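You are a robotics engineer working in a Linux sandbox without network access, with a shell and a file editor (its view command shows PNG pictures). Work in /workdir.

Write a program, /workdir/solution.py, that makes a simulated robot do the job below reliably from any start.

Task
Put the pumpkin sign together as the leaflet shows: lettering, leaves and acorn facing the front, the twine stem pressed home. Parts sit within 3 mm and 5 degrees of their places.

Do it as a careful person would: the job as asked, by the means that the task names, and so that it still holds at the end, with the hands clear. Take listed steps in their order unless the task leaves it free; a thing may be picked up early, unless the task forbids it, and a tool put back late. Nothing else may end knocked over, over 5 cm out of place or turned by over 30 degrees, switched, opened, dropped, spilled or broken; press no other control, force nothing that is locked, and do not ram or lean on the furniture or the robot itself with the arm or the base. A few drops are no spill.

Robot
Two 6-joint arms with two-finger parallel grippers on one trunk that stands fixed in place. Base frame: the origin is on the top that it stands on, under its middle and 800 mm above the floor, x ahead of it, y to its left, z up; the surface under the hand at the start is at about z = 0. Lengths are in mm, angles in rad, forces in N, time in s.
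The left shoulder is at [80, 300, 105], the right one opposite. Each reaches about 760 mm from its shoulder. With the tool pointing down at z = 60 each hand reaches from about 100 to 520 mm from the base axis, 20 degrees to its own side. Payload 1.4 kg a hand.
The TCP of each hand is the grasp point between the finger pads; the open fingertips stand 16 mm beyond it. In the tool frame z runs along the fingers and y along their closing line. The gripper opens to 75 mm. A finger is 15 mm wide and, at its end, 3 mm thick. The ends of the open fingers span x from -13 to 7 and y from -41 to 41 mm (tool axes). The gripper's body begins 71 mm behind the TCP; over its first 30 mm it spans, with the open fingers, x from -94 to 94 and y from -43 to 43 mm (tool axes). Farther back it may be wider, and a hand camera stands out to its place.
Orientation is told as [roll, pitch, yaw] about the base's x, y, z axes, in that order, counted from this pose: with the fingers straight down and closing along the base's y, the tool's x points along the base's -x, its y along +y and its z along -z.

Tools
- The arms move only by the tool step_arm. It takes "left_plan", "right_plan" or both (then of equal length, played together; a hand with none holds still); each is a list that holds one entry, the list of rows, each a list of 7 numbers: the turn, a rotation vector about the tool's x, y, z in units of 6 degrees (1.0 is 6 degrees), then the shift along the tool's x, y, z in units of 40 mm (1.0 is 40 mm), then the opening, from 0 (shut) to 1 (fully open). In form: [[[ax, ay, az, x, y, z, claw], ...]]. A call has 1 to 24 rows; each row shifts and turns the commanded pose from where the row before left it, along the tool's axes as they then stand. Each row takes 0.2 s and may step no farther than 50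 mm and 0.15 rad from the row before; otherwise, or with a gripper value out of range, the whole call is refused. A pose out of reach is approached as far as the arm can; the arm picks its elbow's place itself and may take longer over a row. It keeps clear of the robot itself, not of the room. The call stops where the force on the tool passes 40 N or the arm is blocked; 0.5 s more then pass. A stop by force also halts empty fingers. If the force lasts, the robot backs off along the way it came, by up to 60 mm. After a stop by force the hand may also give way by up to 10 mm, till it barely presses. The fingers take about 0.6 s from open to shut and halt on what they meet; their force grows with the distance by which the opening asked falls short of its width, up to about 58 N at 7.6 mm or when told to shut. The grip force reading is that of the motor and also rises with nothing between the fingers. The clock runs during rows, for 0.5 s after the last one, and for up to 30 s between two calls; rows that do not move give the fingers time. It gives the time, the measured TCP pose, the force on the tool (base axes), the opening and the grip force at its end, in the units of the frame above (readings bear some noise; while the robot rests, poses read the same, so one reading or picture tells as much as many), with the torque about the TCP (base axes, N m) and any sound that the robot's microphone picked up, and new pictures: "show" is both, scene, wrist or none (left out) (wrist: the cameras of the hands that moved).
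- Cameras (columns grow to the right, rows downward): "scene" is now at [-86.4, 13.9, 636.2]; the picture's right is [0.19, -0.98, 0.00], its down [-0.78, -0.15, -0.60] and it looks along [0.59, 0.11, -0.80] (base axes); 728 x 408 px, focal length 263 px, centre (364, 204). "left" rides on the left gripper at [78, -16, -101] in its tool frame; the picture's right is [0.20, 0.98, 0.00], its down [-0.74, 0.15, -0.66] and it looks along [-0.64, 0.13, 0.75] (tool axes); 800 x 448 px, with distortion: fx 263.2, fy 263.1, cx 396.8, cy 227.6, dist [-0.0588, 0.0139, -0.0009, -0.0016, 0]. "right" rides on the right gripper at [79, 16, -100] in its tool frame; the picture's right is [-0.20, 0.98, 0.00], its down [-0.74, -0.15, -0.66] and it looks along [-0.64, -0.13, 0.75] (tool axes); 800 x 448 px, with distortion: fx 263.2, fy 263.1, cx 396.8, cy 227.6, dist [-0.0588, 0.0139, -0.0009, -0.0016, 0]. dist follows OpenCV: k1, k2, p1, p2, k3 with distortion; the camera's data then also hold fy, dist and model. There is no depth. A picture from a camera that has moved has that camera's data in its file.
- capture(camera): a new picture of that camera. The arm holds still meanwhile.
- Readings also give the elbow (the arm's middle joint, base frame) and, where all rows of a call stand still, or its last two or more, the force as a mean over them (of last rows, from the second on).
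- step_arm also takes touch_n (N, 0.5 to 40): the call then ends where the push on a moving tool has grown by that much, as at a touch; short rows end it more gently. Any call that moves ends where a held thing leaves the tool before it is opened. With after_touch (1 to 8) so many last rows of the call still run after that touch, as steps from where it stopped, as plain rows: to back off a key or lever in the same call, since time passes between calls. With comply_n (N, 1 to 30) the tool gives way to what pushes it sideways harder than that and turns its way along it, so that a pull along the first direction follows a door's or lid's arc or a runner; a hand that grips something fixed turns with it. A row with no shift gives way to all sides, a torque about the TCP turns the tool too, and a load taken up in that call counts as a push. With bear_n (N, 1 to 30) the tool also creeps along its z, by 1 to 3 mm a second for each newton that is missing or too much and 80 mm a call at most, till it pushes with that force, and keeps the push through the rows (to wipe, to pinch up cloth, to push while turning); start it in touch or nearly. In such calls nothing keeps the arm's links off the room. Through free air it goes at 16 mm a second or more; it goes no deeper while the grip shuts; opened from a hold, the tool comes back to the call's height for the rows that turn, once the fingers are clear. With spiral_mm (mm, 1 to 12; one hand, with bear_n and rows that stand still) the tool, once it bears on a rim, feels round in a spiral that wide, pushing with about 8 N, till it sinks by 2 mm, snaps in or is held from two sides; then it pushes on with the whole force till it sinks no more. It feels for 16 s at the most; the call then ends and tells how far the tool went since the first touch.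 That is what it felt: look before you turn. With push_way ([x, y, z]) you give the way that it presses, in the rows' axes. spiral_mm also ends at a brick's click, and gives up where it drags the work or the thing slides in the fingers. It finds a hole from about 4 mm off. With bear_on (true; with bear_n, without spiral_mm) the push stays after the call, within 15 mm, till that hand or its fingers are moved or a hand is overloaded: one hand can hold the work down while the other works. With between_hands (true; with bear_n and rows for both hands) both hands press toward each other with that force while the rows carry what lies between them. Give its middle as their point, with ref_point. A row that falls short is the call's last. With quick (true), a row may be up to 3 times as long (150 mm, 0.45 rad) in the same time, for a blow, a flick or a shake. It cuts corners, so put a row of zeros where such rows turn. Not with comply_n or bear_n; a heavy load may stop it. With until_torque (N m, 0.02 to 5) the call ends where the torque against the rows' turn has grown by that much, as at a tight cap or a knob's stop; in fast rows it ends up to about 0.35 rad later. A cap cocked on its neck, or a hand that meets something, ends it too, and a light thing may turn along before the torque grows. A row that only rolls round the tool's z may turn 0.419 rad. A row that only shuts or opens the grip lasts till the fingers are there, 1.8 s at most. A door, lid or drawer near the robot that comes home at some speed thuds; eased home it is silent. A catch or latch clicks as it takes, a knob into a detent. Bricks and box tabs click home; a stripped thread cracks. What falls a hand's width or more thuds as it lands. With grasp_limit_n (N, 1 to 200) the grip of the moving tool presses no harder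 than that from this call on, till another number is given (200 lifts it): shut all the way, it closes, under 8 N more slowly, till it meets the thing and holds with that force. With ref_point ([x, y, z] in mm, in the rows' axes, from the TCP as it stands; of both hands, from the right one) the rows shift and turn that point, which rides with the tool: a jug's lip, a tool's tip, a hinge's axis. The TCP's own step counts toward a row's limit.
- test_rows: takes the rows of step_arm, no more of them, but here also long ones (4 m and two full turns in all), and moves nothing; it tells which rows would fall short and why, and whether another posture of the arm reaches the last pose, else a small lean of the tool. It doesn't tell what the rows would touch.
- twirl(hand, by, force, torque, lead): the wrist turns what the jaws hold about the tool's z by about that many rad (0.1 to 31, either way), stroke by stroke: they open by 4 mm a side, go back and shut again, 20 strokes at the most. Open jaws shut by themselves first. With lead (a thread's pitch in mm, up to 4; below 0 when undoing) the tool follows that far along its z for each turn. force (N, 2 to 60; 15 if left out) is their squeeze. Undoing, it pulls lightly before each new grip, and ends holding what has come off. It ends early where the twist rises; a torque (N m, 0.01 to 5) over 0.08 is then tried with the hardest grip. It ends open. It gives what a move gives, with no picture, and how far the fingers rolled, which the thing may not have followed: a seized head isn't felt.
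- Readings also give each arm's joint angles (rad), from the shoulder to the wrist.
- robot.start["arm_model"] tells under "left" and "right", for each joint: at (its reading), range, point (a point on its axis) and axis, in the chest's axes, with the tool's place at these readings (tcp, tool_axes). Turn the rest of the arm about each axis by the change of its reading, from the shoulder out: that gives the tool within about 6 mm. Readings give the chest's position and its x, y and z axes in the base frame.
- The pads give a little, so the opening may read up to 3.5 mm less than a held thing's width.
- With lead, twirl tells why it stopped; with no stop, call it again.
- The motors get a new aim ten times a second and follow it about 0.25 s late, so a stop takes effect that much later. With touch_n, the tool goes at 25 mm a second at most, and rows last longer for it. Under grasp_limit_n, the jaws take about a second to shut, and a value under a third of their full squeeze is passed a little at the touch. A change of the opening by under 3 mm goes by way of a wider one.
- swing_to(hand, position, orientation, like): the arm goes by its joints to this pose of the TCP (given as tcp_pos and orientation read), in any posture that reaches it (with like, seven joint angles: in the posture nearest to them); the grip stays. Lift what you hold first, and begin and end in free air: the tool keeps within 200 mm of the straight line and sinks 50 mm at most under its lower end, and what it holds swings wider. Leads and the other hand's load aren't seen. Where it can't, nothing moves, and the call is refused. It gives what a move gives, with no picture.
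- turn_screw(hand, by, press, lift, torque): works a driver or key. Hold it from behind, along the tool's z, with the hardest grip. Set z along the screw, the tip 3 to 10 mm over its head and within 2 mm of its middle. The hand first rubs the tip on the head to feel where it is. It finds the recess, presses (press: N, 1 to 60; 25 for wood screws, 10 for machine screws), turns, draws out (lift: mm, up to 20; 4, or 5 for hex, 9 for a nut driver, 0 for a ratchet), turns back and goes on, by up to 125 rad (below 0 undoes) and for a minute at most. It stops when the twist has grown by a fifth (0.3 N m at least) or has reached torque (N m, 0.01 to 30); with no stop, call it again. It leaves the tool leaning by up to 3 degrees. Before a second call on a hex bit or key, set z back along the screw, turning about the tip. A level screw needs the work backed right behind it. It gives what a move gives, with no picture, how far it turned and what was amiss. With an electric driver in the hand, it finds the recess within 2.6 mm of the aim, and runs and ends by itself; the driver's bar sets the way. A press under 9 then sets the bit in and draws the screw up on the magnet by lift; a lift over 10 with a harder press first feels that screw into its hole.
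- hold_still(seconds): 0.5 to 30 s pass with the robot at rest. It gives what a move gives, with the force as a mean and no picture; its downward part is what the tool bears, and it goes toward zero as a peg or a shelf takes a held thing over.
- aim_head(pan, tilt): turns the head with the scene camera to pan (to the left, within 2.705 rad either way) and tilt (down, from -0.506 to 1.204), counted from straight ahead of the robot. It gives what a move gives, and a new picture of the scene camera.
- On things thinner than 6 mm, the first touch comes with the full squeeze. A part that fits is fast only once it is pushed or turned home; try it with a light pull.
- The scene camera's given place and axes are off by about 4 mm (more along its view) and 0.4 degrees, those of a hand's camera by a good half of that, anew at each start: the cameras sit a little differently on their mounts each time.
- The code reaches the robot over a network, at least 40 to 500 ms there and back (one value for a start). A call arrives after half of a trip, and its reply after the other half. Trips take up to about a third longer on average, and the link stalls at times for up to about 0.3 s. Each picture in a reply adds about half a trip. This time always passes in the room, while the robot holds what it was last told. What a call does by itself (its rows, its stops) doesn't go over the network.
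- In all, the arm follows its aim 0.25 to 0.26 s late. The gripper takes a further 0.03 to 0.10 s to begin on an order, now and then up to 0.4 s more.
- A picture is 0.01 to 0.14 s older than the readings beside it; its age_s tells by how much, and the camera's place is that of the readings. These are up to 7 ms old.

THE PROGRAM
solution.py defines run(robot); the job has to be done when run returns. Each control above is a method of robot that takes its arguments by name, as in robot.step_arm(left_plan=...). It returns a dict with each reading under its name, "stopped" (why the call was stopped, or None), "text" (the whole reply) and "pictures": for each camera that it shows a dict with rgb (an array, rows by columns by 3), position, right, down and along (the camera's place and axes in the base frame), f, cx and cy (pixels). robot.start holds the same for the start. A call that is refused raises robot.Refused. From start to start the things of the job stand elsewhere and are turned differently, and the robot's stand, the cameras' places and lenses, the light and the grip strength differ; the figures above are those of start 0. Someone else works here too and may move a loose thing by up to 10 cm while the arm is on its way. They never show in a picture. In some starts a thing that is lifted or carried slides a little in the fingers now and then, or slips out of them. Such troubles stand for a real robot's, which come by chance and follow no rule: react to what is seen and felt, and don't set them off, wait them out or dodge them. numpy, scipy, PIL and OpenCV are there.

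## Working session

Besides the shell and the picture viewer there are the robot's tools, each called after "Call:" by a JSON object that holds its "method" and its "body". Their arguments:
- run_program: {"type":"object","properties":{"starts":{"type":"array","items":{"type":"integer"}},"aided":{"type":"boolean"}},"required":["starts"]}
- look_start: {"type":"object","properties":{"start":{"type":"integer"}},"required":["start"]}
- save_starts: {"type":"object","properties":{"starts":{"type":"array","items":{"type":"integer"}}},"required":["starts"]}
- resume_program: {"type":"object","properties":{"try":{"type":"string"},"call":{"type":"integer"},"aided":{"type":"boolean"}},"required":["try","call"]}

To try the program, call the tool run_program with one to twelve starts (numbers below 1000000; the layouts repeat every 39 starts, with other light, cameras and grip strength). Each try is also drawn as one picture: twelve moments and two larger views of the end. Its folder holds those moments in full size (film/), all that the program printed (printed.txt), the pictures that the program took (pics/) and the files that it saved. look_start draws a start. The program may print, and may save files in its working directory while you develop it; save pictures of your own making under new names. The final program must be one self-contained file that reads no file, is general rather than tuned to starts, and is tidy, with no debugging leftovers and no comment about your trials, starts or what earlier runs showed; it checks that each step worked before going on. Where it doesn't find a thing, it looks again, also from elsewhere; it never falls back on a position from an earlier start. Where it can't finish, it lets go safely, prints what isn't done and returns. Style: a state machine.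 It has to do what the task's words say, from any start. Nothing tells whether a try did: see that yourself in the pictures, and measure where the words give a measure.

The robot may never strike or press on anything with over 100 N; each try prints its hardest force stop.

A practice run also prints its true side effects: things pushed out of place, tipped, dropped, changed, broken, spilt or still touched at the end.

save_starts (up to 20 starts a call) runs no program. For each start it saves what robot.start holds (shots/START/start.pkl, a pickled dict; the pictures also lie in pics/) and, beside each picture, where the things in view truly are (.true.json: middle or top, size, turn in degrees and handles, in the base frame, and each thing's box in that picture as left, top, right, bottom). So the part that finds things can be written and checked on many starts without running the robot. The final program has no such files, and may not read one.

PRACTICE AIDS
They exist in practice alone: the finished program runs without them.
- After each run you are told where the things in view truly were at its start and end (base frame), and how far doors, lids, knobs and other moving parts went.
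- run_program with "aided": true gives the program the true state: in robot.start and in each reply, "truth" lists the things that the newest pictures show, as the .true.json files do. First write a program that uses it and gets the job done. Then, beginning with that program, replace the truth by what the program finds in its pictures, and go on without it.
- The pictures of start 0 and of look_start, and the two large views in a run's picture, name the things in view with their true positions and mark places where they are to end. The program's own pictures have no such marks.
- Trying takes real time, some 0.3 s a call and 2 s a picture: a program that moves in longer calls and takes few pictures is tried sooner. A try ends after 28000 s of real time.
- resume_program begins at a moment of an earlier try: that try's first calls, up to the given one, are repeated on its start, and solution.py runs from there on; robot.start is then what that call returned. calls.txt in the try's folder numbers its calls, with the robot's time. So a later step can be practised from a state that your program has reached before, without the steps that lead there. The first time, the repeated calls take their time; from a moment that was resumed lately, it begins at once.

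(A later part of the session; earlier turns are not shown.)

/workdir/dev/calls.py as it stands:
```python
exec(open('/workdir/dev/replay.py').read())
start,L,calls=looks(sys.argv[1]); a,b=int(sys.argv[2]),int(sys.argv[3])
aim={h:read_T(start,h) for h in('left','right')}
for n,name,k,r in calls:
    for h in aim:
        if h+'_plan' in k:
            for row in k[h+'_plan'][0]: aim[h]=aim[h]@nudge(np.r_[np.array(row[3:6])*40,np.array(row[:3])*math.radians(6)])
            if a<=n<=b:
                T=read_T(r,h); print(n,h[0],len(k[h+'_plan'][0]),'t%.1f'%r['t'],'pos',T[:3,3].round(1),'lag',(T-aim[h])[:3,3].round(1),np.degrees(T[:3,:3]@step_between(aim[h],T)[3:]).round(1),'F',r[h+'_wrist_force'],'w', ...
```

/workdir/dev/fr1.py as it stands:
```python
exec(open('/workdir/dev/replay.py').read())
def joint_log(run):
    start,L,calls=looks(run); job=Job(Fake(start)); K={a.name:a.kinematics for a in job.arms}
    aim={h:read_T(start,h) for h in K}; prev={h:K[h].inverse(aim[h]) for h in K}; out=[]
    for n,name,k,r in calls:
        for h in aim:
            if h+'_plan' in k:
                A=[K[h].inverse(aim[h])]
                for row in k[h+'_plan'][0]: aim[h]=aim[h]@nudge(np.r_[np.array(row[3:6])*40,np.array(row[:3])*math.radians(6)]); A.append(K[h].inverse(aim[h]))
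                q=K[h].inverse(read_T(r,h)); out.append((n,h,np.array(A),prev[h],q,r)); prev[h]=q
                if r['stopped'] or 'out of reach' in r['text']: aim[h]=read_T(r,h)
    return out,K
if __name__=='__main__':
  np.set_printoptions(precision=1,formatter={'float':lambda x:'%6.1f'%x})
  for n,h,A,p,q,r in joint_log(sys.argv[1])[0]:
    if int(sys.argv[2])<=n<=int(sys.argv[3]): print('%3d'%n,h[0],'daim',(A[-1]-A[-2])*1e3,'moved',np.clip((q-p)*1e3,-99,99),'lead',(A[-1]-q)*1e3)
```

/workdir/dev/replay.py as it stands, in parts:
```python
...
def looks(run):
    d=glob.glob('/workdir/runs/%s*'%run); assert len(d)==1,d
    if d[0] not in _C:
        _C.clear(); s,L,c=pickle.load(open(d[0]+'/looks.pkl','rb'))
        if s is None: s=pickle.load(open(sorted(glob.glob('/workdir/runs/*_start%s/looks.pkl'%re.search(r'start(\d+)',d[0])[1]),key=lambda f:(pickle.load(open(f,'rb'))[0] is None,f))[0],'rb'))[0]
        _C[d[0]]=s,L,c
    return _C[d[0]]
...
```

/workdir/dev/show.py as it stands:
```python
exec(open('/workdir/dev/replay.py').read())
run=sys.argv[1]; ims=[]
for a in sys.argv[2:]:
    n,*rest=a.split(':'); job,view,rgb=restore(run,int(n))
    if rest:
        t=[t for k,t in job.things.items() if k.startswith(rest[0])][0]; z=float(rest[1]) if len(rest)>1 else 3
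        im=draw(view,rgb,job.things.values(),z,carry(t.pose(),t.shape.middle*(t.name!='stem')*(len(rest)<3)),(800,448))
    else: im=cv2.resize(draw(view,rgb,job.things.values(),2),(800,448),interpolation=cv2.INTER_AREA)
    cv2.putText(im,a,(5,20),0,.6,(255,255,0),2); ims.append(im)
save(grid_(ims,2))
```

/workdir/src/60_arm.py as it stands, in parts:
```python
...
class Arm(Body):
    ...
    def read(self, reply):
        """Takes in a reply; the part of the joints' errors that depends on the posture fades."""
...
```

```bash
cd /workdir; sed -n '/STATE fetch foot/,$p' runs/015_start12/log.txt | cut -c1-170
```

```text
  37  89 STATE fetch foot
  40  95    look 12 right tray:0.97/0.26/2.8 foot:0.83/0.56/3.7 rest:0.95/0.55/5.0 board:0.95/0.09/4.9 leafl:0.97/0.58/3.2 
  48 112    look 13 left tray:0.97/0.24/10.7 foot:0.87/0.58/10.7 rest:0.97/0.41/10.8 board:0.81/0.11/12.3 stem:0.96/0.31/10.7 leafl:1.00/0.89/17.4 
  54 119    look 14 left tray:1.00/0.21/2.4 foot:0.94/0.57/2.1 rest:0.97/0.41/2.1 board:0.87/0.20/2.0 stem:0.94/0.26/2.4 
  59 127 take left foot width 29.4 miss [ 0.74 -0.25 -0.19  0.    0.   -0.  ]
  63 131 lifted [-1.13 -0.54 14.05] [ -1.1   0.7 -10.6] 29.4
  65 132    look 15 left tray:0.99/0.21/2.6 foot:0.98/0.52/1.0 rest:0.96/0.40/2.0 board:0.94/0.18/1.7 stem:0.98/0.23/2.3 
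  65 132 STATE deliver foot
  71 142    look 16 left tray:0.93/0.20/2.6 foot:0.96/0.48/0.1 leafl:1.00/0.97/2.9 
  74 147 set down [ 2.72 -0.53  2.15  0.   -0.01 -0.01] [ 2.8 -3.5  9.6]
  79 153    look 17 left tray:0.91/0.21/2.3 foot:0.91/0.52/2.2 leafl:1.00/0.95/2.2 
  79 153 STATE choose foot
  79 153 STATE fetch board
  82 159    look 18 left tray:0.84/0.12/4.8 foot:1.00/0.76/6.0 rest:0.95/0.37/6.7 board:0.87/0.20/6.2 leafl:0.84/0.66/4.7 
  93 180    look 19 right rest:0.99/0.69/4.1 board:0.81/0.09/3.8 leafl:1.00/0.67/2.5 
  97 185    look 20 right rest:1.00/0.74/1.9 board:0.83/0.05/1.9 leafl:1.00/0.69/1.3 
 110 200 take right board width 17.7 miss [-0.13  0.55  0.64  0.   -0.    0.  ]
 115 205 lifted [-0.47 -0.19 33.8 ] [ -6.3 -12.7  -8.4] 17.7
 117 207    look 21 right board:0.75/0.01/1.5 leafl:1.00/0.68/0.6 
 117 207 STATE deliver board
 122 215    look 22 right rest:0.95/0.55/3.4 board:0.74/0.01/0.4 leafl:0.97/0.74/3.0 
 123 218 watched False [-52.67 337.18 309.73]
 125 220    look 23 left  
 127 222    look 24 right rest:0.94/0.53/0.1 board:0.74/-0.00/0.2 leafl:0.97/0.75/0.3 
 127 222 hover [ 0.53 -0.63 40.46] [-0.   -0.01 -0.  ]
 136 231    look 25 left  
 138 233    look 26 right rest:0.90/0.52/2.0 board:0.72/-0.03/0.1 leafl:0.97/0.77/1.9 
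 138 233 hover [ 1.06  0.77 31.22] [ 0.  0. -0.]
 143 238    look 27 left  
 145 240    look 28 right rest:0.91/0.54/1.3 board:0.73/-0.01/0.1 leafl:1.00/0.76/1.3 
 145 240 hover [ 0.61 -0.46 23.29] [-0. -0. -0.]
 146 242   down 21.0 [ 0.26 -0.59 20.34] [2.  0.6 0.6]
 147 243   down 18.0 [-0.12 -0.08 17.89] [1.2 0.6 1.1]
 148 244   down 15.0 [-0.23 -0.59 17.69] [ 1.8 -0.2  4.5]
 149 245   down 12.0 [-0.27 -0.34 17.3 ] [1.6 0.5 5.9]
 150 246   down 9.0 [-0.17 -0.33 17.  ] [ 0.1 -2.1  5.9]
 152 247    look 29 left  
 152 247 after [ 0.07  0.05 16.93]
 154 249    look 30 left  
 156 251    look 31 right rest:0.91/0.47/10.1 leafl:1.00/0.76/8.7 MISSED board
 156 251 hover [ 1.13 -0.86  9.94] [-0.   -0.01 -0.  ]
 163 258    look 32 left  
 165 260    look 33 right rest:0.89/0.52/1.5 board:0.71/-0.01/0.2 leafl:1.00/0.78/1.3 
 165 260 hover [ 0.33 -0.02 24.05] [-0. -0.  0.]
 166 262   down 21.0 [-3.41  1.09 25.89] [1.9 1.7 0.5]
 167 263   down 18.0 [-2.17  1.26 23.06] [ 1.2  1.9 -0.1]
 168 264   down 15.0 [-2.04  0.16 21.85] [2.6 1.2 0.2]
 169 265   down 12.0 [-0.23  0.34 18.82] [0.6 0.9 2.2]
 170 266   down 9.0 [-0.42 -0.22 17.7 ] [1.  1.3 2.2]
 172 267    look 34 left  
 172 267 after [-0.44 -0.46 17.71]
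 174 269    look 35 left  
 176 271    look 36 right rest:0.96/0.52/0.9 leafl:1.00/0.78/1.0 MISSED board
 176 271 hover [-0.2   0.06 17.73] [0. 0. 0.]
 187 282    look 37 left  
 189 284    look 38 right rest:0.92/0.57/1.3 board:0.72/-0.00/0.1 leafl:1.00/0.77/0.7 
 189 284 hover [-1.85  1.28 26.27] [ 0.  0. -0.]
 193 288    look 39 left  
 195 290    look 40 right rest:0.88/0.53/0.5 board:0.72/-0.01/0.0 leafl:1.00/0.77/0.5 
 195 290 hover [-0.23  0.37 23.44] [ 0. -0. -0.]
 196 292   down 21.0 [ 0.25  0.41 21.35] [1.1 1.5 0. ]
 197 293   down 18.0 [ 0.66 -0.16 17.59] [0.8 1.1 0.8]
 198 294   down 15.0 [ 1.    0.33 13.81] [0.5 2.9 0.3]
 199 295   down 12.0 [ 0.48  0.18 10.64] [3.8 3.3 2. ]
 200 296   down 9.0 [0.3  0.14 8.35] [0.3 3.  0.9]
 202 298    look 41 left  
 202 298 after [0.4  0.14 8.35]
 203 299   in 8.0 [0.8  0.04 6.16] [1.2 3.1 0.2]
 204 300   in 4.0 [0.47 0.41 3.32] [2.9 3.3 2.6]
 205 301   in 0.0 [-0.21 -0.28  2.42] [1.6 1.6 2.4]
 206 302   in -4.0 [-2.71  0.53  1.46] [0.7 2.2 6. ]
 208 303    look 42 left  
 208 303 bottom [-2.81  0.53  1.46] [0.01 0.01 0.  ]
 209 306   push 4 [-1.54 -0.98  0.64] [0.2 0.8 6.4]
 211 307    look 43 left  
 211 307 pressed [-1.55 -0.89  0.64] [0.   0.01 0.  ]
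 212 309   push 7 [-0.85 -0.89 -0.58] [1.4 2.8 8. ]
 214 310    look 44 left  
 214 310 pressed [-0.89 -1.21 -0.57] [0.   0.01 0.  ]
 219 316    look 45 left  
 221 318    look 46 right foot:0.98/0.51/0.9 rest:0.90/0.49/0.4 board:0.80/-0.01/1.4 leafl:1.00/0.77/0.7 
 221 318 fitted board [-0.27 -0.1   0.88 -0.01  0.01  0.01]
 221 318 STATE choose board
 221 318 STATE fetch stem
 224 325    look 47 right tray:1.00/0.82/1.2 rest:0.99/0.33/0.8 stem:0.87/0.46/1.0 leafl:0.99/0.78/1.0 
 232 341    look 48 left tray:0.89/0.21/3.6 board:0.96/0.09/1.8 stem:0.98/0.16/3.1 leafl:0.99/0.76/3.1 
 243 352    look 49 left tray:0.88/0.18/0.9 leaf:0.93/0.01/1.3 stem:0.98/0.12/0.6 leafl:1.00/0.76/0.5 
 250 362 take left stem width 18.5 miss [ 0.24  0.45  0.32  0.    0.   -0.  ]
 255 367 lifted [ 1.98 -1.91 20.11] [ 9.6 -6.3 -0.1] 18.5
 257 368    look 50 left tray:0.94/0.32/1.9 leaf:0.95/0.01/1.8 stem:0.97/0.06/1.9 leafl:1.00/0.77/1.8 
 257 368 STATE deliver stem
 262 378    look 51 left tray:1.00/0.64/0.3 board:0.78/0.12/0.4 stem:0.99/0.15/0.2 leafl:1.00/0.66/0.4 
 263 381 watched False [ -55.56 -317.3   177.6 ]
 265 382    look 52 right  
 267 384    look 53 left tray:0.99/0.68/0.3 board:0.78/0.11/0.3 stem:0.98/0.15/0.1 leafl:1.00/0.65/0.3 
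 267 384 hover [ 0.55 -1.72 38.72] [0.01 0.   0.01]
 275 393    look 54 right  
 277 394    look 55 left tray:0.98/0.69/1.3 board:0.85/0.14/0.9 stem:0.99/0.16/0.0 
 277 394 hover [ 0.04 -0.23 29.22] [-0. -0.  0.]
 282 400    look 56 right  
 284 401    look 57 left tray:0.98/0.66/1.0 board:0.84/0.13/0.6 stem:0.98/0.16/0.0 
 284 401 hover [-0.47 -0.48 22.7 ] [0. 0. 0.]
 285 403   down 19.0 [-1.    0.49 18.45] [ 0.2 -1.6  0.5]
 286 404   down 16.0 [-1.14  0.33 13.61] [-0.5 -1.6  0.2]
 287 406   down 13.0 [-0.62 -0.79 10.97] [ 3.5 -1.1  3.4]
 288 407   down 10.0 [-0.52 -0.2   7.97] [ 2.4 -0.6  3.1]
 289 408   down 7.0 [-0.35  0.8   4.96] [ 1.  -0.5  1.7]
 291 409    look 58 right  
 291 409 after [-0.44  0.63  4.93]
 292 410   in 6.0 [-0.02 -0.46  3.92] [ 1.5 -0.2  1.6]
 293 411   in 2.0 [ 0.57 -0.72  2.25] [ 3.7 -2.5  4.5]
 294 412   in -2.0 [ 0.58 -1.36  1.26] [2.  1.2 5.9]
 296 414    look 59 right  
 296 414 bottom [ 0.58 -1.36  1.26] [-0.01  0.    0.  ]
 297 416   push 4 [-0.49 -0.61 -0.07] [ 2.2 -0.3  6.9]
 299 417    look 60 right  
 299 417 pressed [-0.49 -0.61 -0.07] [-0. -0.  0.]
 300 419   push 8 [-0.87  0.22 -1.16] [ 2.4  0.1 10.5]
 302 420    look 61 right  
 302 420 pressed [-0.87  0.32 -1.17] [ 0.   -0.01  0.01]
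 307 427    look 62 right  
 309 428    look 63 left tray:0.98/0.49/3.2 board:0.84/0.14/1.4 stem:0.94/0.12/0.6 leafl:1.00/0.71/3.2 
 309 428 fitted stem [-0.05  0.05  0.86  0.    0.01  0.01]
 309 428 STATE choose stem
 309 428 STATE fetch acorn spray
 313 440    look 64 right tray:0.96/0.33/2.3 acorn:0.90/0.50/2.0 
 318 450    look 65 right tray:0.93/0.22/2.1 acorn:0.78/0.25/2.0 leafl:1.00/0.30/2.5 
 323 456    look 66 right tray:0.91/0.19/0.6 acorn:0.78/0.25/0.4 leafl:1.00/0.30/1.1 
 326 461 take right acorn spray width 3.9 miss [ 2.33 -2.01  0.54 -0.    0.01  0.  ]
 331 466 lifted [ 0.11  0.07 22.04] [-0.1  1.2 -2.9] 3.6
 333 467    look 67 right tray:0.87/0.23/0.7 acorn:0.78/0.16/4.5 leafl:1.00/0.30/0.4 
 333 467 STATE deliver acorn spray
 339 477    look 68 right tray:1.00/0.35/2.1 foot:0.89/0.10/2.9 rest:0.98/0.56/4.9 leafl:0.99/0.61/4.1 MISSED acorn spray
 341 480    look 69 right tray:1.00/0.35/0.4 foot:0.79/0.09/0.3 rest:0.98/0.56/0.3 leafl:0.99/0.62/0.4 MISSED acorn spray
 341 480 TROUBLE the acorn spray is not where it should be
```

```bash
cd /workdir; tail -8 runs/015_start0/log.txt | cut -c1-170; tail -12 runs/015_start26/log.txt | cut -c1-170; python - <<'EOF'
exec(open('/workdir/dev/replay.py').read())
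s,L,calls=looks('015_start12')
ks=set()
for c in calls: ks|=set(c[3])
print(ks); print([ (c[0],c[3]['text']) for c in calls if c[0]==300]); print([c[0] for c in calls if 'ound' in c[3]['text'] or 'click' in c[3]['text']])
EOF
python dev/show.py 015_start12 28 57 66:acorn:2 67:acorn:2 68:acorn:2 68
```

```text
 118 262    look 27 left tray:0.91/0.24/0.2 foot:0.87/0.46/0.2 rest:0.98/0.78/0.1 board:0.74/0.09/0.2 leafl:1.00/0.69/0.2 
 122 268 take left board width 17.7 miss [ 0.83 -0.23  0.76  0.    0.   -0.  ]
 127 273 lifted [ 0.06 -0.53 26.79] [-2.7  1.5 -6.3] 17.7
 129 274    look 28 left tray:0.85/0.22/2.2 foot:0.85/0.43/1.7 board:0.76/0.20/3.1 leafl:0.97/0.61/1.5 
 129 274 STATE deliver board
 134 281    look 29 left leafl:1.00/0.52/1.9 MISSED board
 136 283    look 30 left leafl:1.00/0.49/0.7 MISSED board
 136 283 TROUBLE the board is not where it should be
  34  78    discover stem 0.9 0.44 1.0 [408.76 -99.32   9.93] [ 0.01  1.   -0.07]
  37  85    look 11 right foot:0.91/0.33/1.3 rest:0.84/0.24/1.5 board:0.95/0.20/1.4 acorn:0.91/0.45/1.3 stem:0.92/0.32/1.5 leafl:1.00/0.77/1.5 
  37  85 STATE choose None
  37  85 STATE fetch foot
  40  91    look 12 right tray:0.97/0.12/3.2 foot:0.98/0.60/4.0 rest:0.99/0.26/6.9 
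  55 114    look 13 left tray:0.88/0.34/23.4 foot:0.93/0.56/14.9 rest:0.88/0.31/14.6 board:0.91/0.14/10.8 leaf:0.92/0.32/20.7 
  60 119    look 14 left tray:0.96/0.38/2.0 foot:0.86/0.45/1.0 rest:0.79/0.23/0.8 board:0.85/0.06/0.9 leaf:0.91/0.35/1.9 
  68 128 take left foot width 29.4 miss [-0.15  0.28 -0.22 -0.   -0.    0.  ]
  72 132 lifted [-0.52  0.02 23.11] [ 1.  -4.8 -3.6] 32.5
  74 133    look 15 left tray:0.96/0.36/13.0 rest:0.86/0.25/10.7 board:0.91/0.12/10.7 leaf:0.91/0.32/13.0 MISSED foot
  76 135    look 16 left tray:0.97/0.36/0.6 rest:0.86/0.27/0.3 board:0.86/0.13/0.2 leaf:0.93/0.34/0.6 MISSED foot
  76 135 TROUBLE the foot is not where it should be
{'right_width', 'head pan, tilt', 'left_tcp_pos', 'left_grip_force', 'chest axes', 'right_elbow', 'right_mean force', 'left_mean force', 'heard', 'right_joint angles', 'stopped', 'right_wrist_force', 'right_tcp_pos', 'left_wrist_force', 'left_joint angles', 'left_width', 'chest position', 't', 'right_grip_force', 'text', 'right_orientation', "left joints allow a turn about the tool's z of", 'right_wrist_torque', 'left_orientation', 'left_wrist_torque', 'left_elbow', "right joints allow a turn about the tool's z of"}
[(300, "t: 419.1\nleft_tcp_pos: [189.2, 15.8, 192.2]\nleft_orientation: [-0.029, -0.993, -1.824]\nleft_wrist_force: [2.4, 0.1, 10.5]\nleft_wrist_torque: [0.05, -0.04, -0.01]\nleft_width: 18.5\nleft_grip_force: 52.0\nleft_joint angles: [0.819, -0.302, 0.0, 2.028, 0.754, 0.763, -0.731]\nleft_elbow: [20.0, 342.9, 357.0]\nright_tcp_pos: [237.3, -406.8, 359.2]\nright_orientation: [0.122, -0.972, -0.71]\nright_wrist_force: [-0.2, -0.1, -1.0]\nright_wrist_torque: [0.0, -0.04, -0.01]\nright_width: 0.0\nright_grip_force: 36.2\nright_joint angles: [-0.557, -0.559, 0.0, 1.447, 1.276, 1.576, 0.086]\nright_elbow: [-41.9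, -236.1, 329.0]\nleft joints allow a turn about the tool's z of: [1.222, -2.967]\nchest position: [0.0, 0.1, 105.0]\nchest axes: [[1.0, 0.0, 0.0001], [0.0, 1.0, 0.0], [-0.0001, 0.0, 1.0]]\nhead pan, tilt: [-0.002, 0.97]")]
[]
```

View /workdir/v/a.jpg

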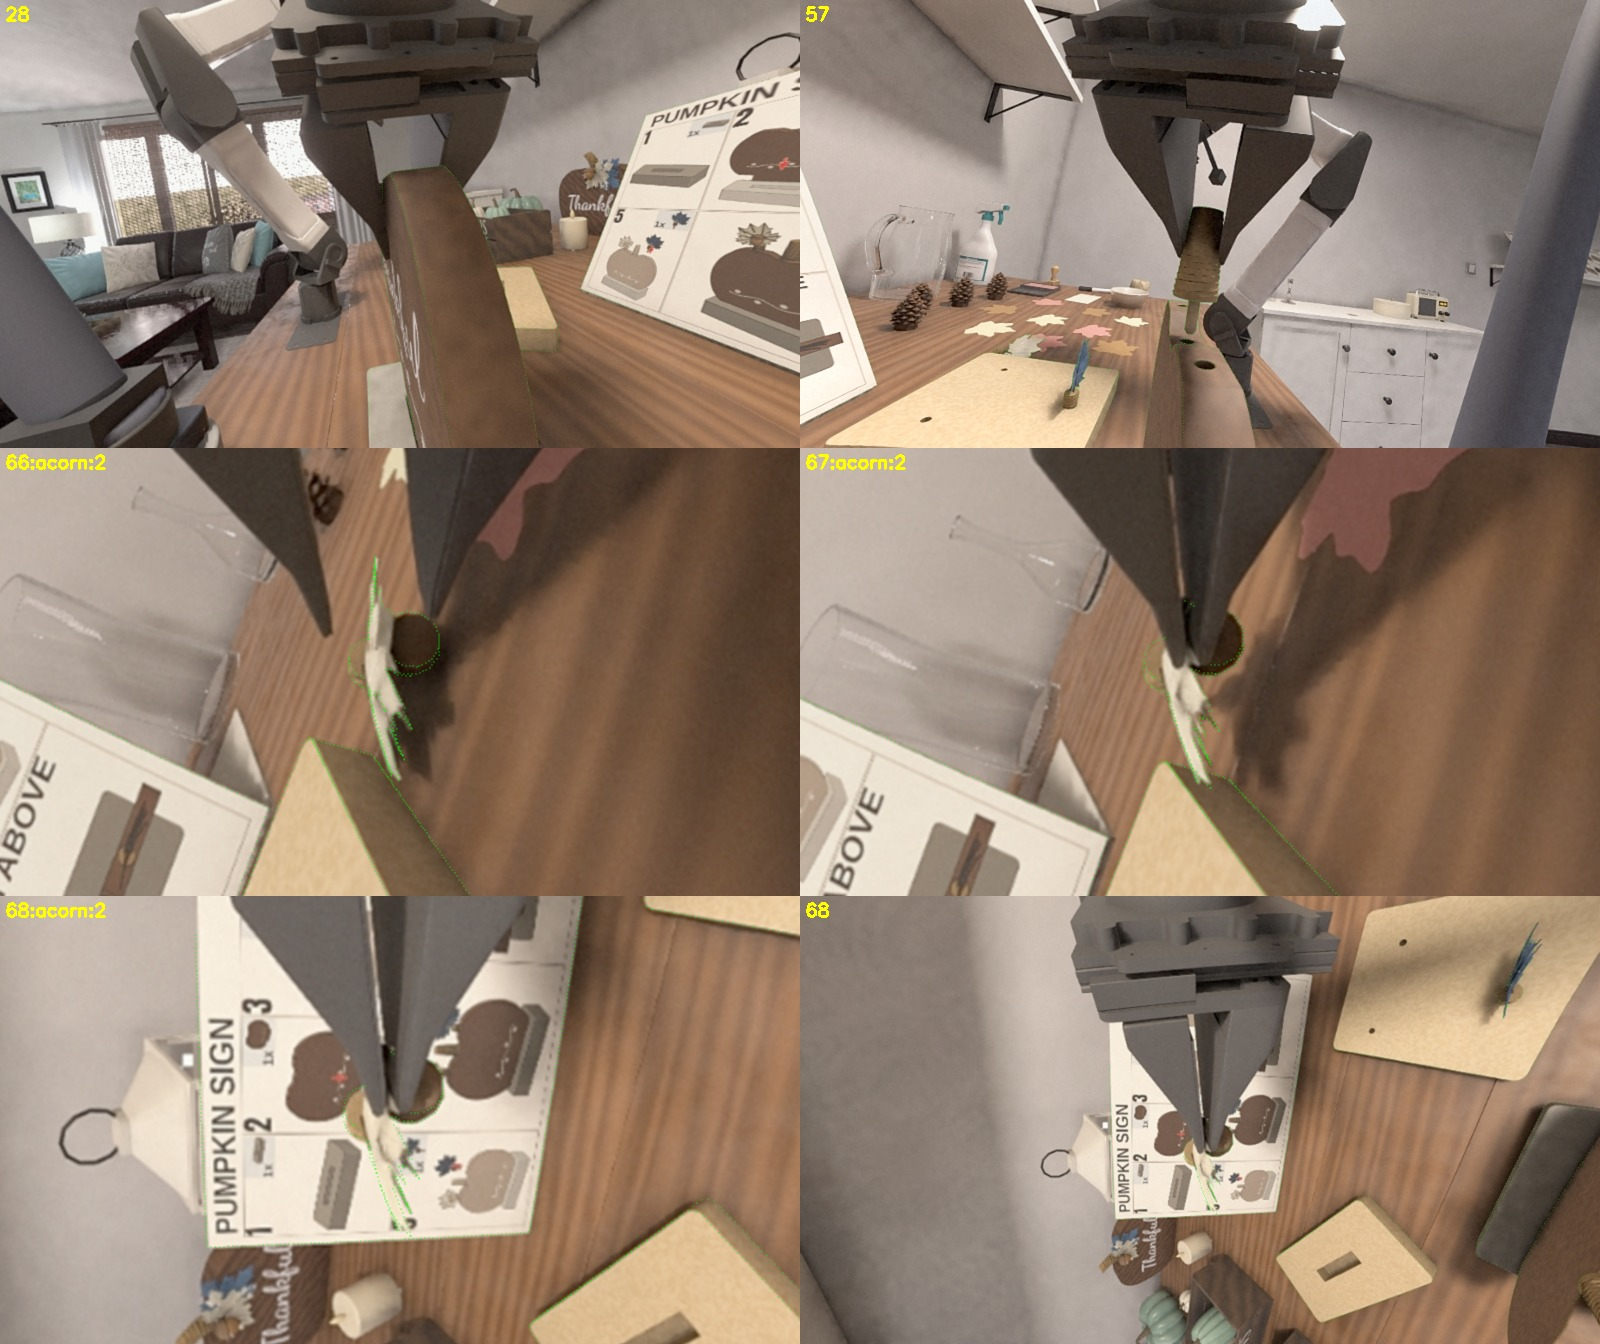

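```bash
cd /workdir; python dev/calls.py 015_start26 66 73; python - <<'EOF'
exec(open('/workdir/dev/replay.py').read())
for r in '015_start26','015_start12','015_start0':
    s,L,calls=looks(r); print([(c[0],c[3]['heard']) for c in calls if c[3].get('heard')],max(c[3].get('left_grip_force',0) for c in calls),max(c[3].get('right_grip_force',0) for c in calls))
EOF
python dev/show.py 015_start0 29; cp v/a.jpg v/b.jpg; python dev/show.py 015_start26 13 14 15; python -c "
import cv2
a=cv2.imread('v/a.jpg');a[448:,800:]=cv2.imread('v/b.jpg')[:448,:800];cv2.imwrite('v/a.jpg',a)"
```

```text
66 l 1 t125.4 pos [192.4 -69.7  36. ] lag [-2.6 -0.1  1.5] [-0.4 -0.1 -0.2] F [-2.9, 3.7, -0.3] w 42.2 
67 l 1 t126.2 pos [192.8 -69.8  37.4] lag [-2.6 -0.2  2.1] [-0.4 -0.1 -0.2] F [-2.4, 4.8, -1.0] w 42.2 
68 l 6 t128.3 pos [193.1 -69.4  37.3] lag [-2.3  0.2  2. ] [-0.2 -0.1 -0.2] F [-3.3, 4.1, -0.1] w 29.4 
69 l 2 t129.4 pos [192.4 -68.2  39.6] lag [  0.8   0.7 -17.6] [ 1.2 -0.4 -0.1] F [-2.9, 6.1, -8.6] w 29.4 
70 l 1 t130.2 pos [193.6 -69.9  46.5] lag [  1.9  -0.9 -18.8] [ 1.2 -0.4 -0.2] F [-2.6, 4.1, -10.2] w 29.4 
71 l 1 t131.1 pos [193.  -68.3  50.9] lag [  1.9  -0.2 -22.4] [ 1.8 -0.1 -0.2] F [-1.2, 2.7, -11.0] w 29.4 
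72 l 1 t132.1 pos [192.3 -68.9  60.3] lag [  1.5  -0.9 -21.1] [ 1.4  0.3 -0. ] F [1.0, -4.8, -3.6] w 32.5 
[] 58.8 45.2
[(294, 'snap')] 52.6 52.8
[] 58.6 58.4
```

View /workdir/v/a.jpg

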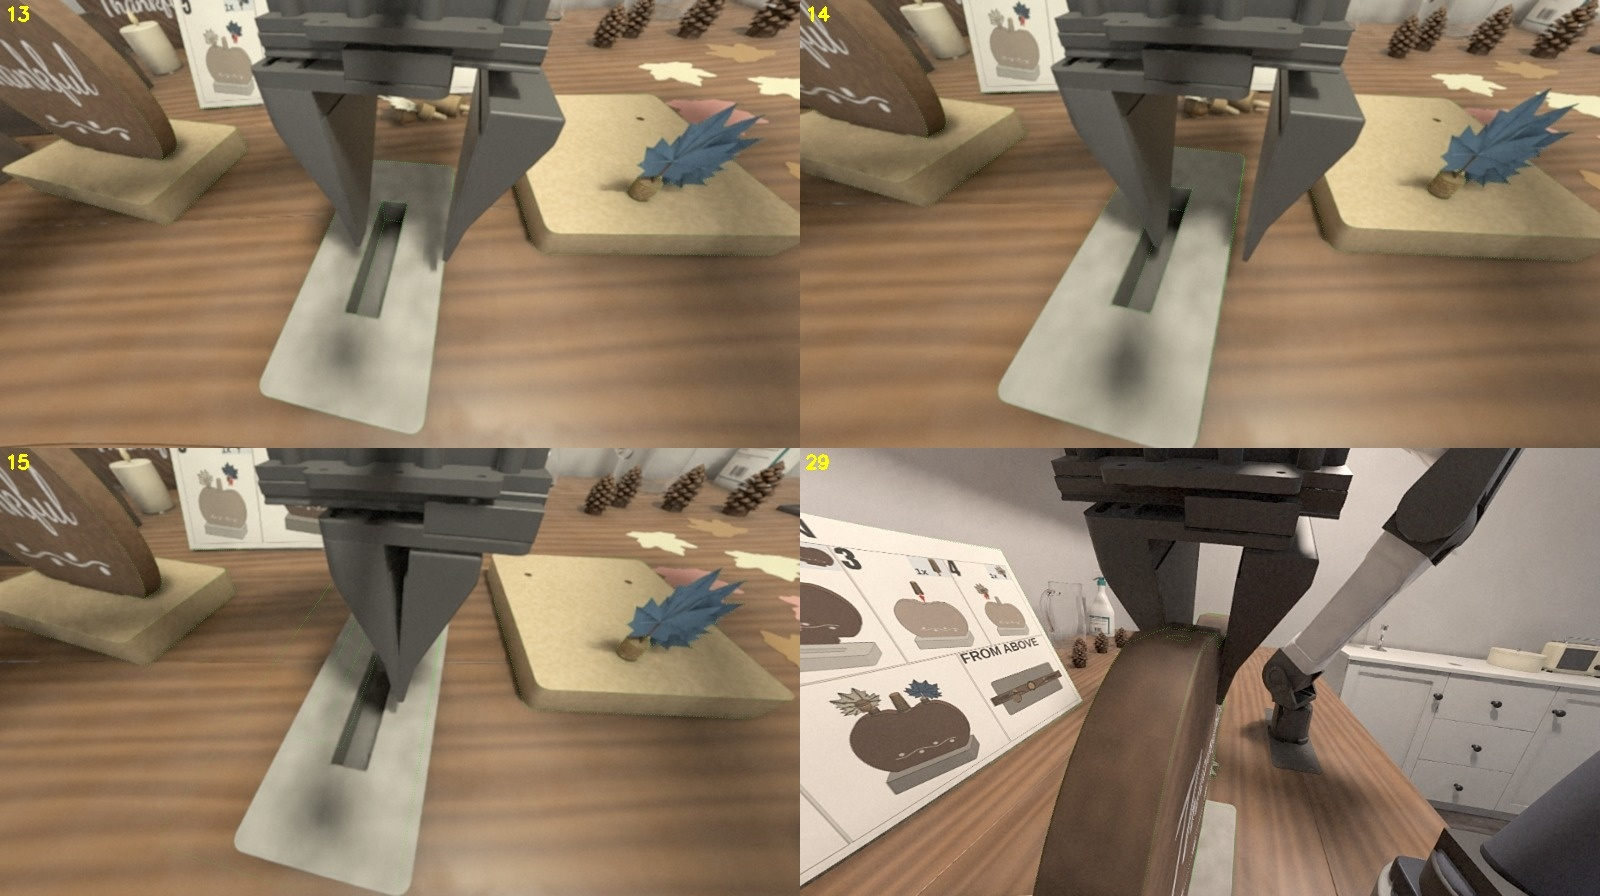

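```bash
cd /workdir; cat > dev/fr3.py <<'EOF'
exec(open('/workdir/dev/fr1.py').read().split("if __name__")[0])
from scipy.optimize import least_squares
np.set_printoptions(precision=1,formatter={'float':lambda x:'%6.1f'%x})
for run in sys.argv[1:]:
  out,K=joint_log(run)
  for h in K:
    D=[o for o in out if o[1]==h and (o[5][h+'_grip_force']<15 or o[5][h+'_width']<1)]
    def pred(p,j):
        R=[]
        for n,_,A,q0,q,r in D:
            x=q0[j]
            for a in A[1:,j]: x=np.clip(x,a-p[0]-p[1],a-p[0]+p[1])
            R.append(x-q[j])
        return np.array(R)
    F=[least_squares(pred,[0,.007],args=(j,),loss='soft_l1',f_scale=.003) for j in range(6)]
    small=np.array([len(o[2])<4 for o in D])
    print(run,h[0],len(D),'bias',np.array([f.x[0] for f in F])*1e3,'band',np.array([f.x[1] for f in F])*1e3,'res',np.array([1.48*np.median(abs(f.fun[small])) for f in F])*1e3)
EOF
python dev/fr3.py 015_start12 015_start0 015_start26; python dev/fr1.py 015_start12 93 109; python dev/calls.py 015_start12 93 109
```

```text
015_start12 l 43 bias [   0.4    6.3   -7.1    2.2   -1.1   -0.0] band [   5.1   10.8   14.0    6.6    8.4    6.7] res [   0.7    3.4    3.8    4.2    2.4    2.4]
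015_start12 r 48 bias [   0.5    7.4   -3.3   -0.8   -1.9    1.9] band [   5.2    7.2    8.4    7.9    9.1    4.9] res [   1.3    1.7    4.3    5.0    2.2    1.5]
015_start0 l 16 bias [  -1.1    1.2    2.8   -3.0   -0.8   -2.3] band [   5.3    5.5    8.6    7.3    7.5    6.0] res [   1.6    2.0    1.6    1.7    0.1    1.4]
015_start0 r 35 bias [  -0.0    0.6    0.6   -0.7   -0.9    0.5] band [   3.0    9.0    8.6    8.0    9.2    6.0] res [   2.1    1.1    3.7    3.1    2.2    2.7]
015_start26 l 24 bias [  -1.3    0.9   -1.6    0.6   -4.0   -2.3] band [   6.8   19.5   10.2    6.7    6.1    5.7] res [   1.1    1.4    2.5    2.8    1.5    1.5]
015_start26 r 13 bias [  -6.8    5.1   -2.6   -1.6   -5.6   -4.6] band [   9.8    9.8    8.9    5.7    4.6   10.0] res [  19.6    4.3   23.7   14.7   17.3    2.2]
 94 r daim [   1.6   32.7  -18.5  -18.8   -0.7    1.7] moved [   2.7   43.6  -12.4  -39.2    2.3    1.5] lead [   3.2   18.3  -14.1   -7.5    4.8    6.2]
 95 r daim [  -0.8   12.7  -14.4    0.1   -0.4    1.7] moved [   0.5    7.9   -3.4  -10.9    0.6    5.0] lead [   1.9   23.1  -25.1    3.5    3.8    2.9]
 98 r daim [   2.5   34.5  -18.7  -19.4    0.8    1.8] moved [   0.8   38.4  -18.9  -10.5    0.0    1.1] lead [   3.6   19.2  -24.8   -5.4    4.5    3.5]
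 99 r daim [  -0.3    4.7  -11.7    1.6   -0.2   -1.5] moved [  -0.7    9.6  -23.7   -2.0   -1.5   -1.5] lead [   4.0   14.3  -12.8   -1.9    5.9    3.5]
100 r daim [   0.2   -2.0    4.9    2.9    0.9   -0.5] moved [   1.3   -0.8    0.3   -1.5    2.1    0.8] lead [   2.8   13.1   -8.3    2.6    4.7    2.1]
101 r daim [  -0.6   -1.6    4.5    3.9   -0.7   -1.0] moved [   0.7    0.8    8.2   -2.9   -0.3   -0.5] lead [   1.6   10.7  -12.0    9.4    4.3    1.7]
102 r daim [  -1.2   -2.1   -1.1    6.0   -0.4   -0.7] moved [  -0.8   -0.5   -0.0    0.5   -0.6   -0.6] lead [   1.3    9.1  -13.1   14.9    4.5    1.7]
103 r daim [  -0.5   -1.8   -1.2    5.6   -0.0   -0.2] moved [  -2.2   -1.7    1.9   11.8    0.5    2.0] lead [   2.9    9.0  -16.1    8.7    4.0   -0.5]
104 r daim [   0.9   -0.4   -2.4   -2.6   -0.3   -1.7] moved [   1.6    2.1   -9.4    9.4   -0.8   -1.6] lead [   2.2    6.5   -9.1   -3.3    4.5   -0.7]
105 r daim [  -0.3   -1.9    4.3   -9.1    0.3   -0.6] moved [   0.7   -0.9   -0.9   -7.0    3.1   -0.0] lead [   1.2    5.5   -3.9   -5.4    1.7   -1.3]
106 r daim [   0.2   21.7  -15.3   -6.4    0.2    0.2] moved [   0.4   17.9  -18.4   -1.5    0.4    0.2] lead [   1.0    9.3   -0.8  -10.2    1.5   -1.3]
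107 r daim [  -1.0    1.5    7.2   -7.5   -1.9   -0.7] moved [  -0.3    1.1   -3.8   -5.5   -0.3    0.7] lead [   0.3    9.7   10.2  -12.3   -0.1   -2.7]
108 r daim [  -0.8    0.7    9.8   -3.7   -1.8   -1.2] moved [  -1.5   -0.7   30.7  -17.9   -3.2   -1.7] lead [   1.0   11.2  -10.7    1.9    1.3   -2.1]
109 r daim [  -0.0    1.4  -11.5    9.0    0.7   -0.2] moved [   0.9    1.6  -13.4    7.7    0.9    0.4] lead [   0.1   11.0   -8.8    3.2    1.1   -2.7]
94 r 2 t182.7 pos [318.5 190.7 166.9] lag [-1.2 -4.8  3.3] [-0.2  0.   0.3] F [-2.3, -3.7, -0.9] w 44.2 
95 r 1 t183.7 pos [319.7 193.7 165.5] lag [-1.7 -4.3  3.3] [ 0.1 -0.   0.2] F [-4.4, -10.7, -3.8] w 44.2 
98 r 1 t186.9 pos [322.7 200.3 153.5] lag [-1.6 -6.   0.2] [-0.5  0.3  0.1] F [-4.1, -8.0, -2.8] w 44.2 
99 r 1 t188.0 pos [325.1 204.3 157.7] lag [-0.2 -3.4  2.7] [0.  0.1 0.2] F [-3.2, -9.0, -3.1] w 44.2 
100 r 1 t188.9 pos [324.8 204.7 158.2] lag [ 0.1 -1.7  4.4] [ 0.4 -0.1  0.1] F [1.2, 1.8, 1.4] w 44.2 
101 r 1 t190.0 pos [324.1 204.3 155. ] lag [-0.  -0.6  2.6] [ 0.5 -0.1  0.2] F [-1.7, -3.9, -1.3] w 44.2 
102 r 1 t191.0 pos [324.4 204.  155.2] lag [0.2 0.4 2. ] [ 0.6 -0.2  0.2] F [0.5, 0.6, 1.8] w 44.2 
103 r 1 t192.1 pos [324.2 201.  153.8] lag [ 0.3 -1.6 -0.1] [ 0.2  0.1 -0. ] F [3.0, 4.4, 1.3] w 44.2 
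104 r 1 t193.1 pos [323.2 201.2 155. ] lag [-0.7 -2.4 -0.4] [-0.2  0.3  0. ] F [-3.6, -4.8, -3.8] w 44.2 
105 r 1 t194.0 pos [324.  202.5 156.8] lag [-0.6 -1.9  0.8] [-0.1  0.2 -0.1] F [-3.0, -4.1, -2.0] w 44.2 
106 r 1 t195.0 pos [325.8 206.2 154.3] lag [-1.  -2.4  3.4] [-0.   0.1 -0. ] F [-4.5, -9.9, -5.0] w 44.2 
107 r 1 t196.0 pos [326.7 207.7 155.9] lag [-0.6 -1.2  7.6] [ 0.4 -0.1 -0.1] F [-0.6, -0.5, 0.4] w 44.2 
108 r 1 t197.0 pos [326.4 206.3 146.9] lag [-0.7 -1.7  2.3] [ 0.2  0.1 -0.1] F [-5.8, -9.5, -4.2] w 44.2 
109 r 1 t197.9 pos [326.4 207.1 150.1] lag [-0.8 -1.   3.1] [ 0.3 -0.  -0.1] F [-3.8, -5.6, -1.9] w 44.2 
```

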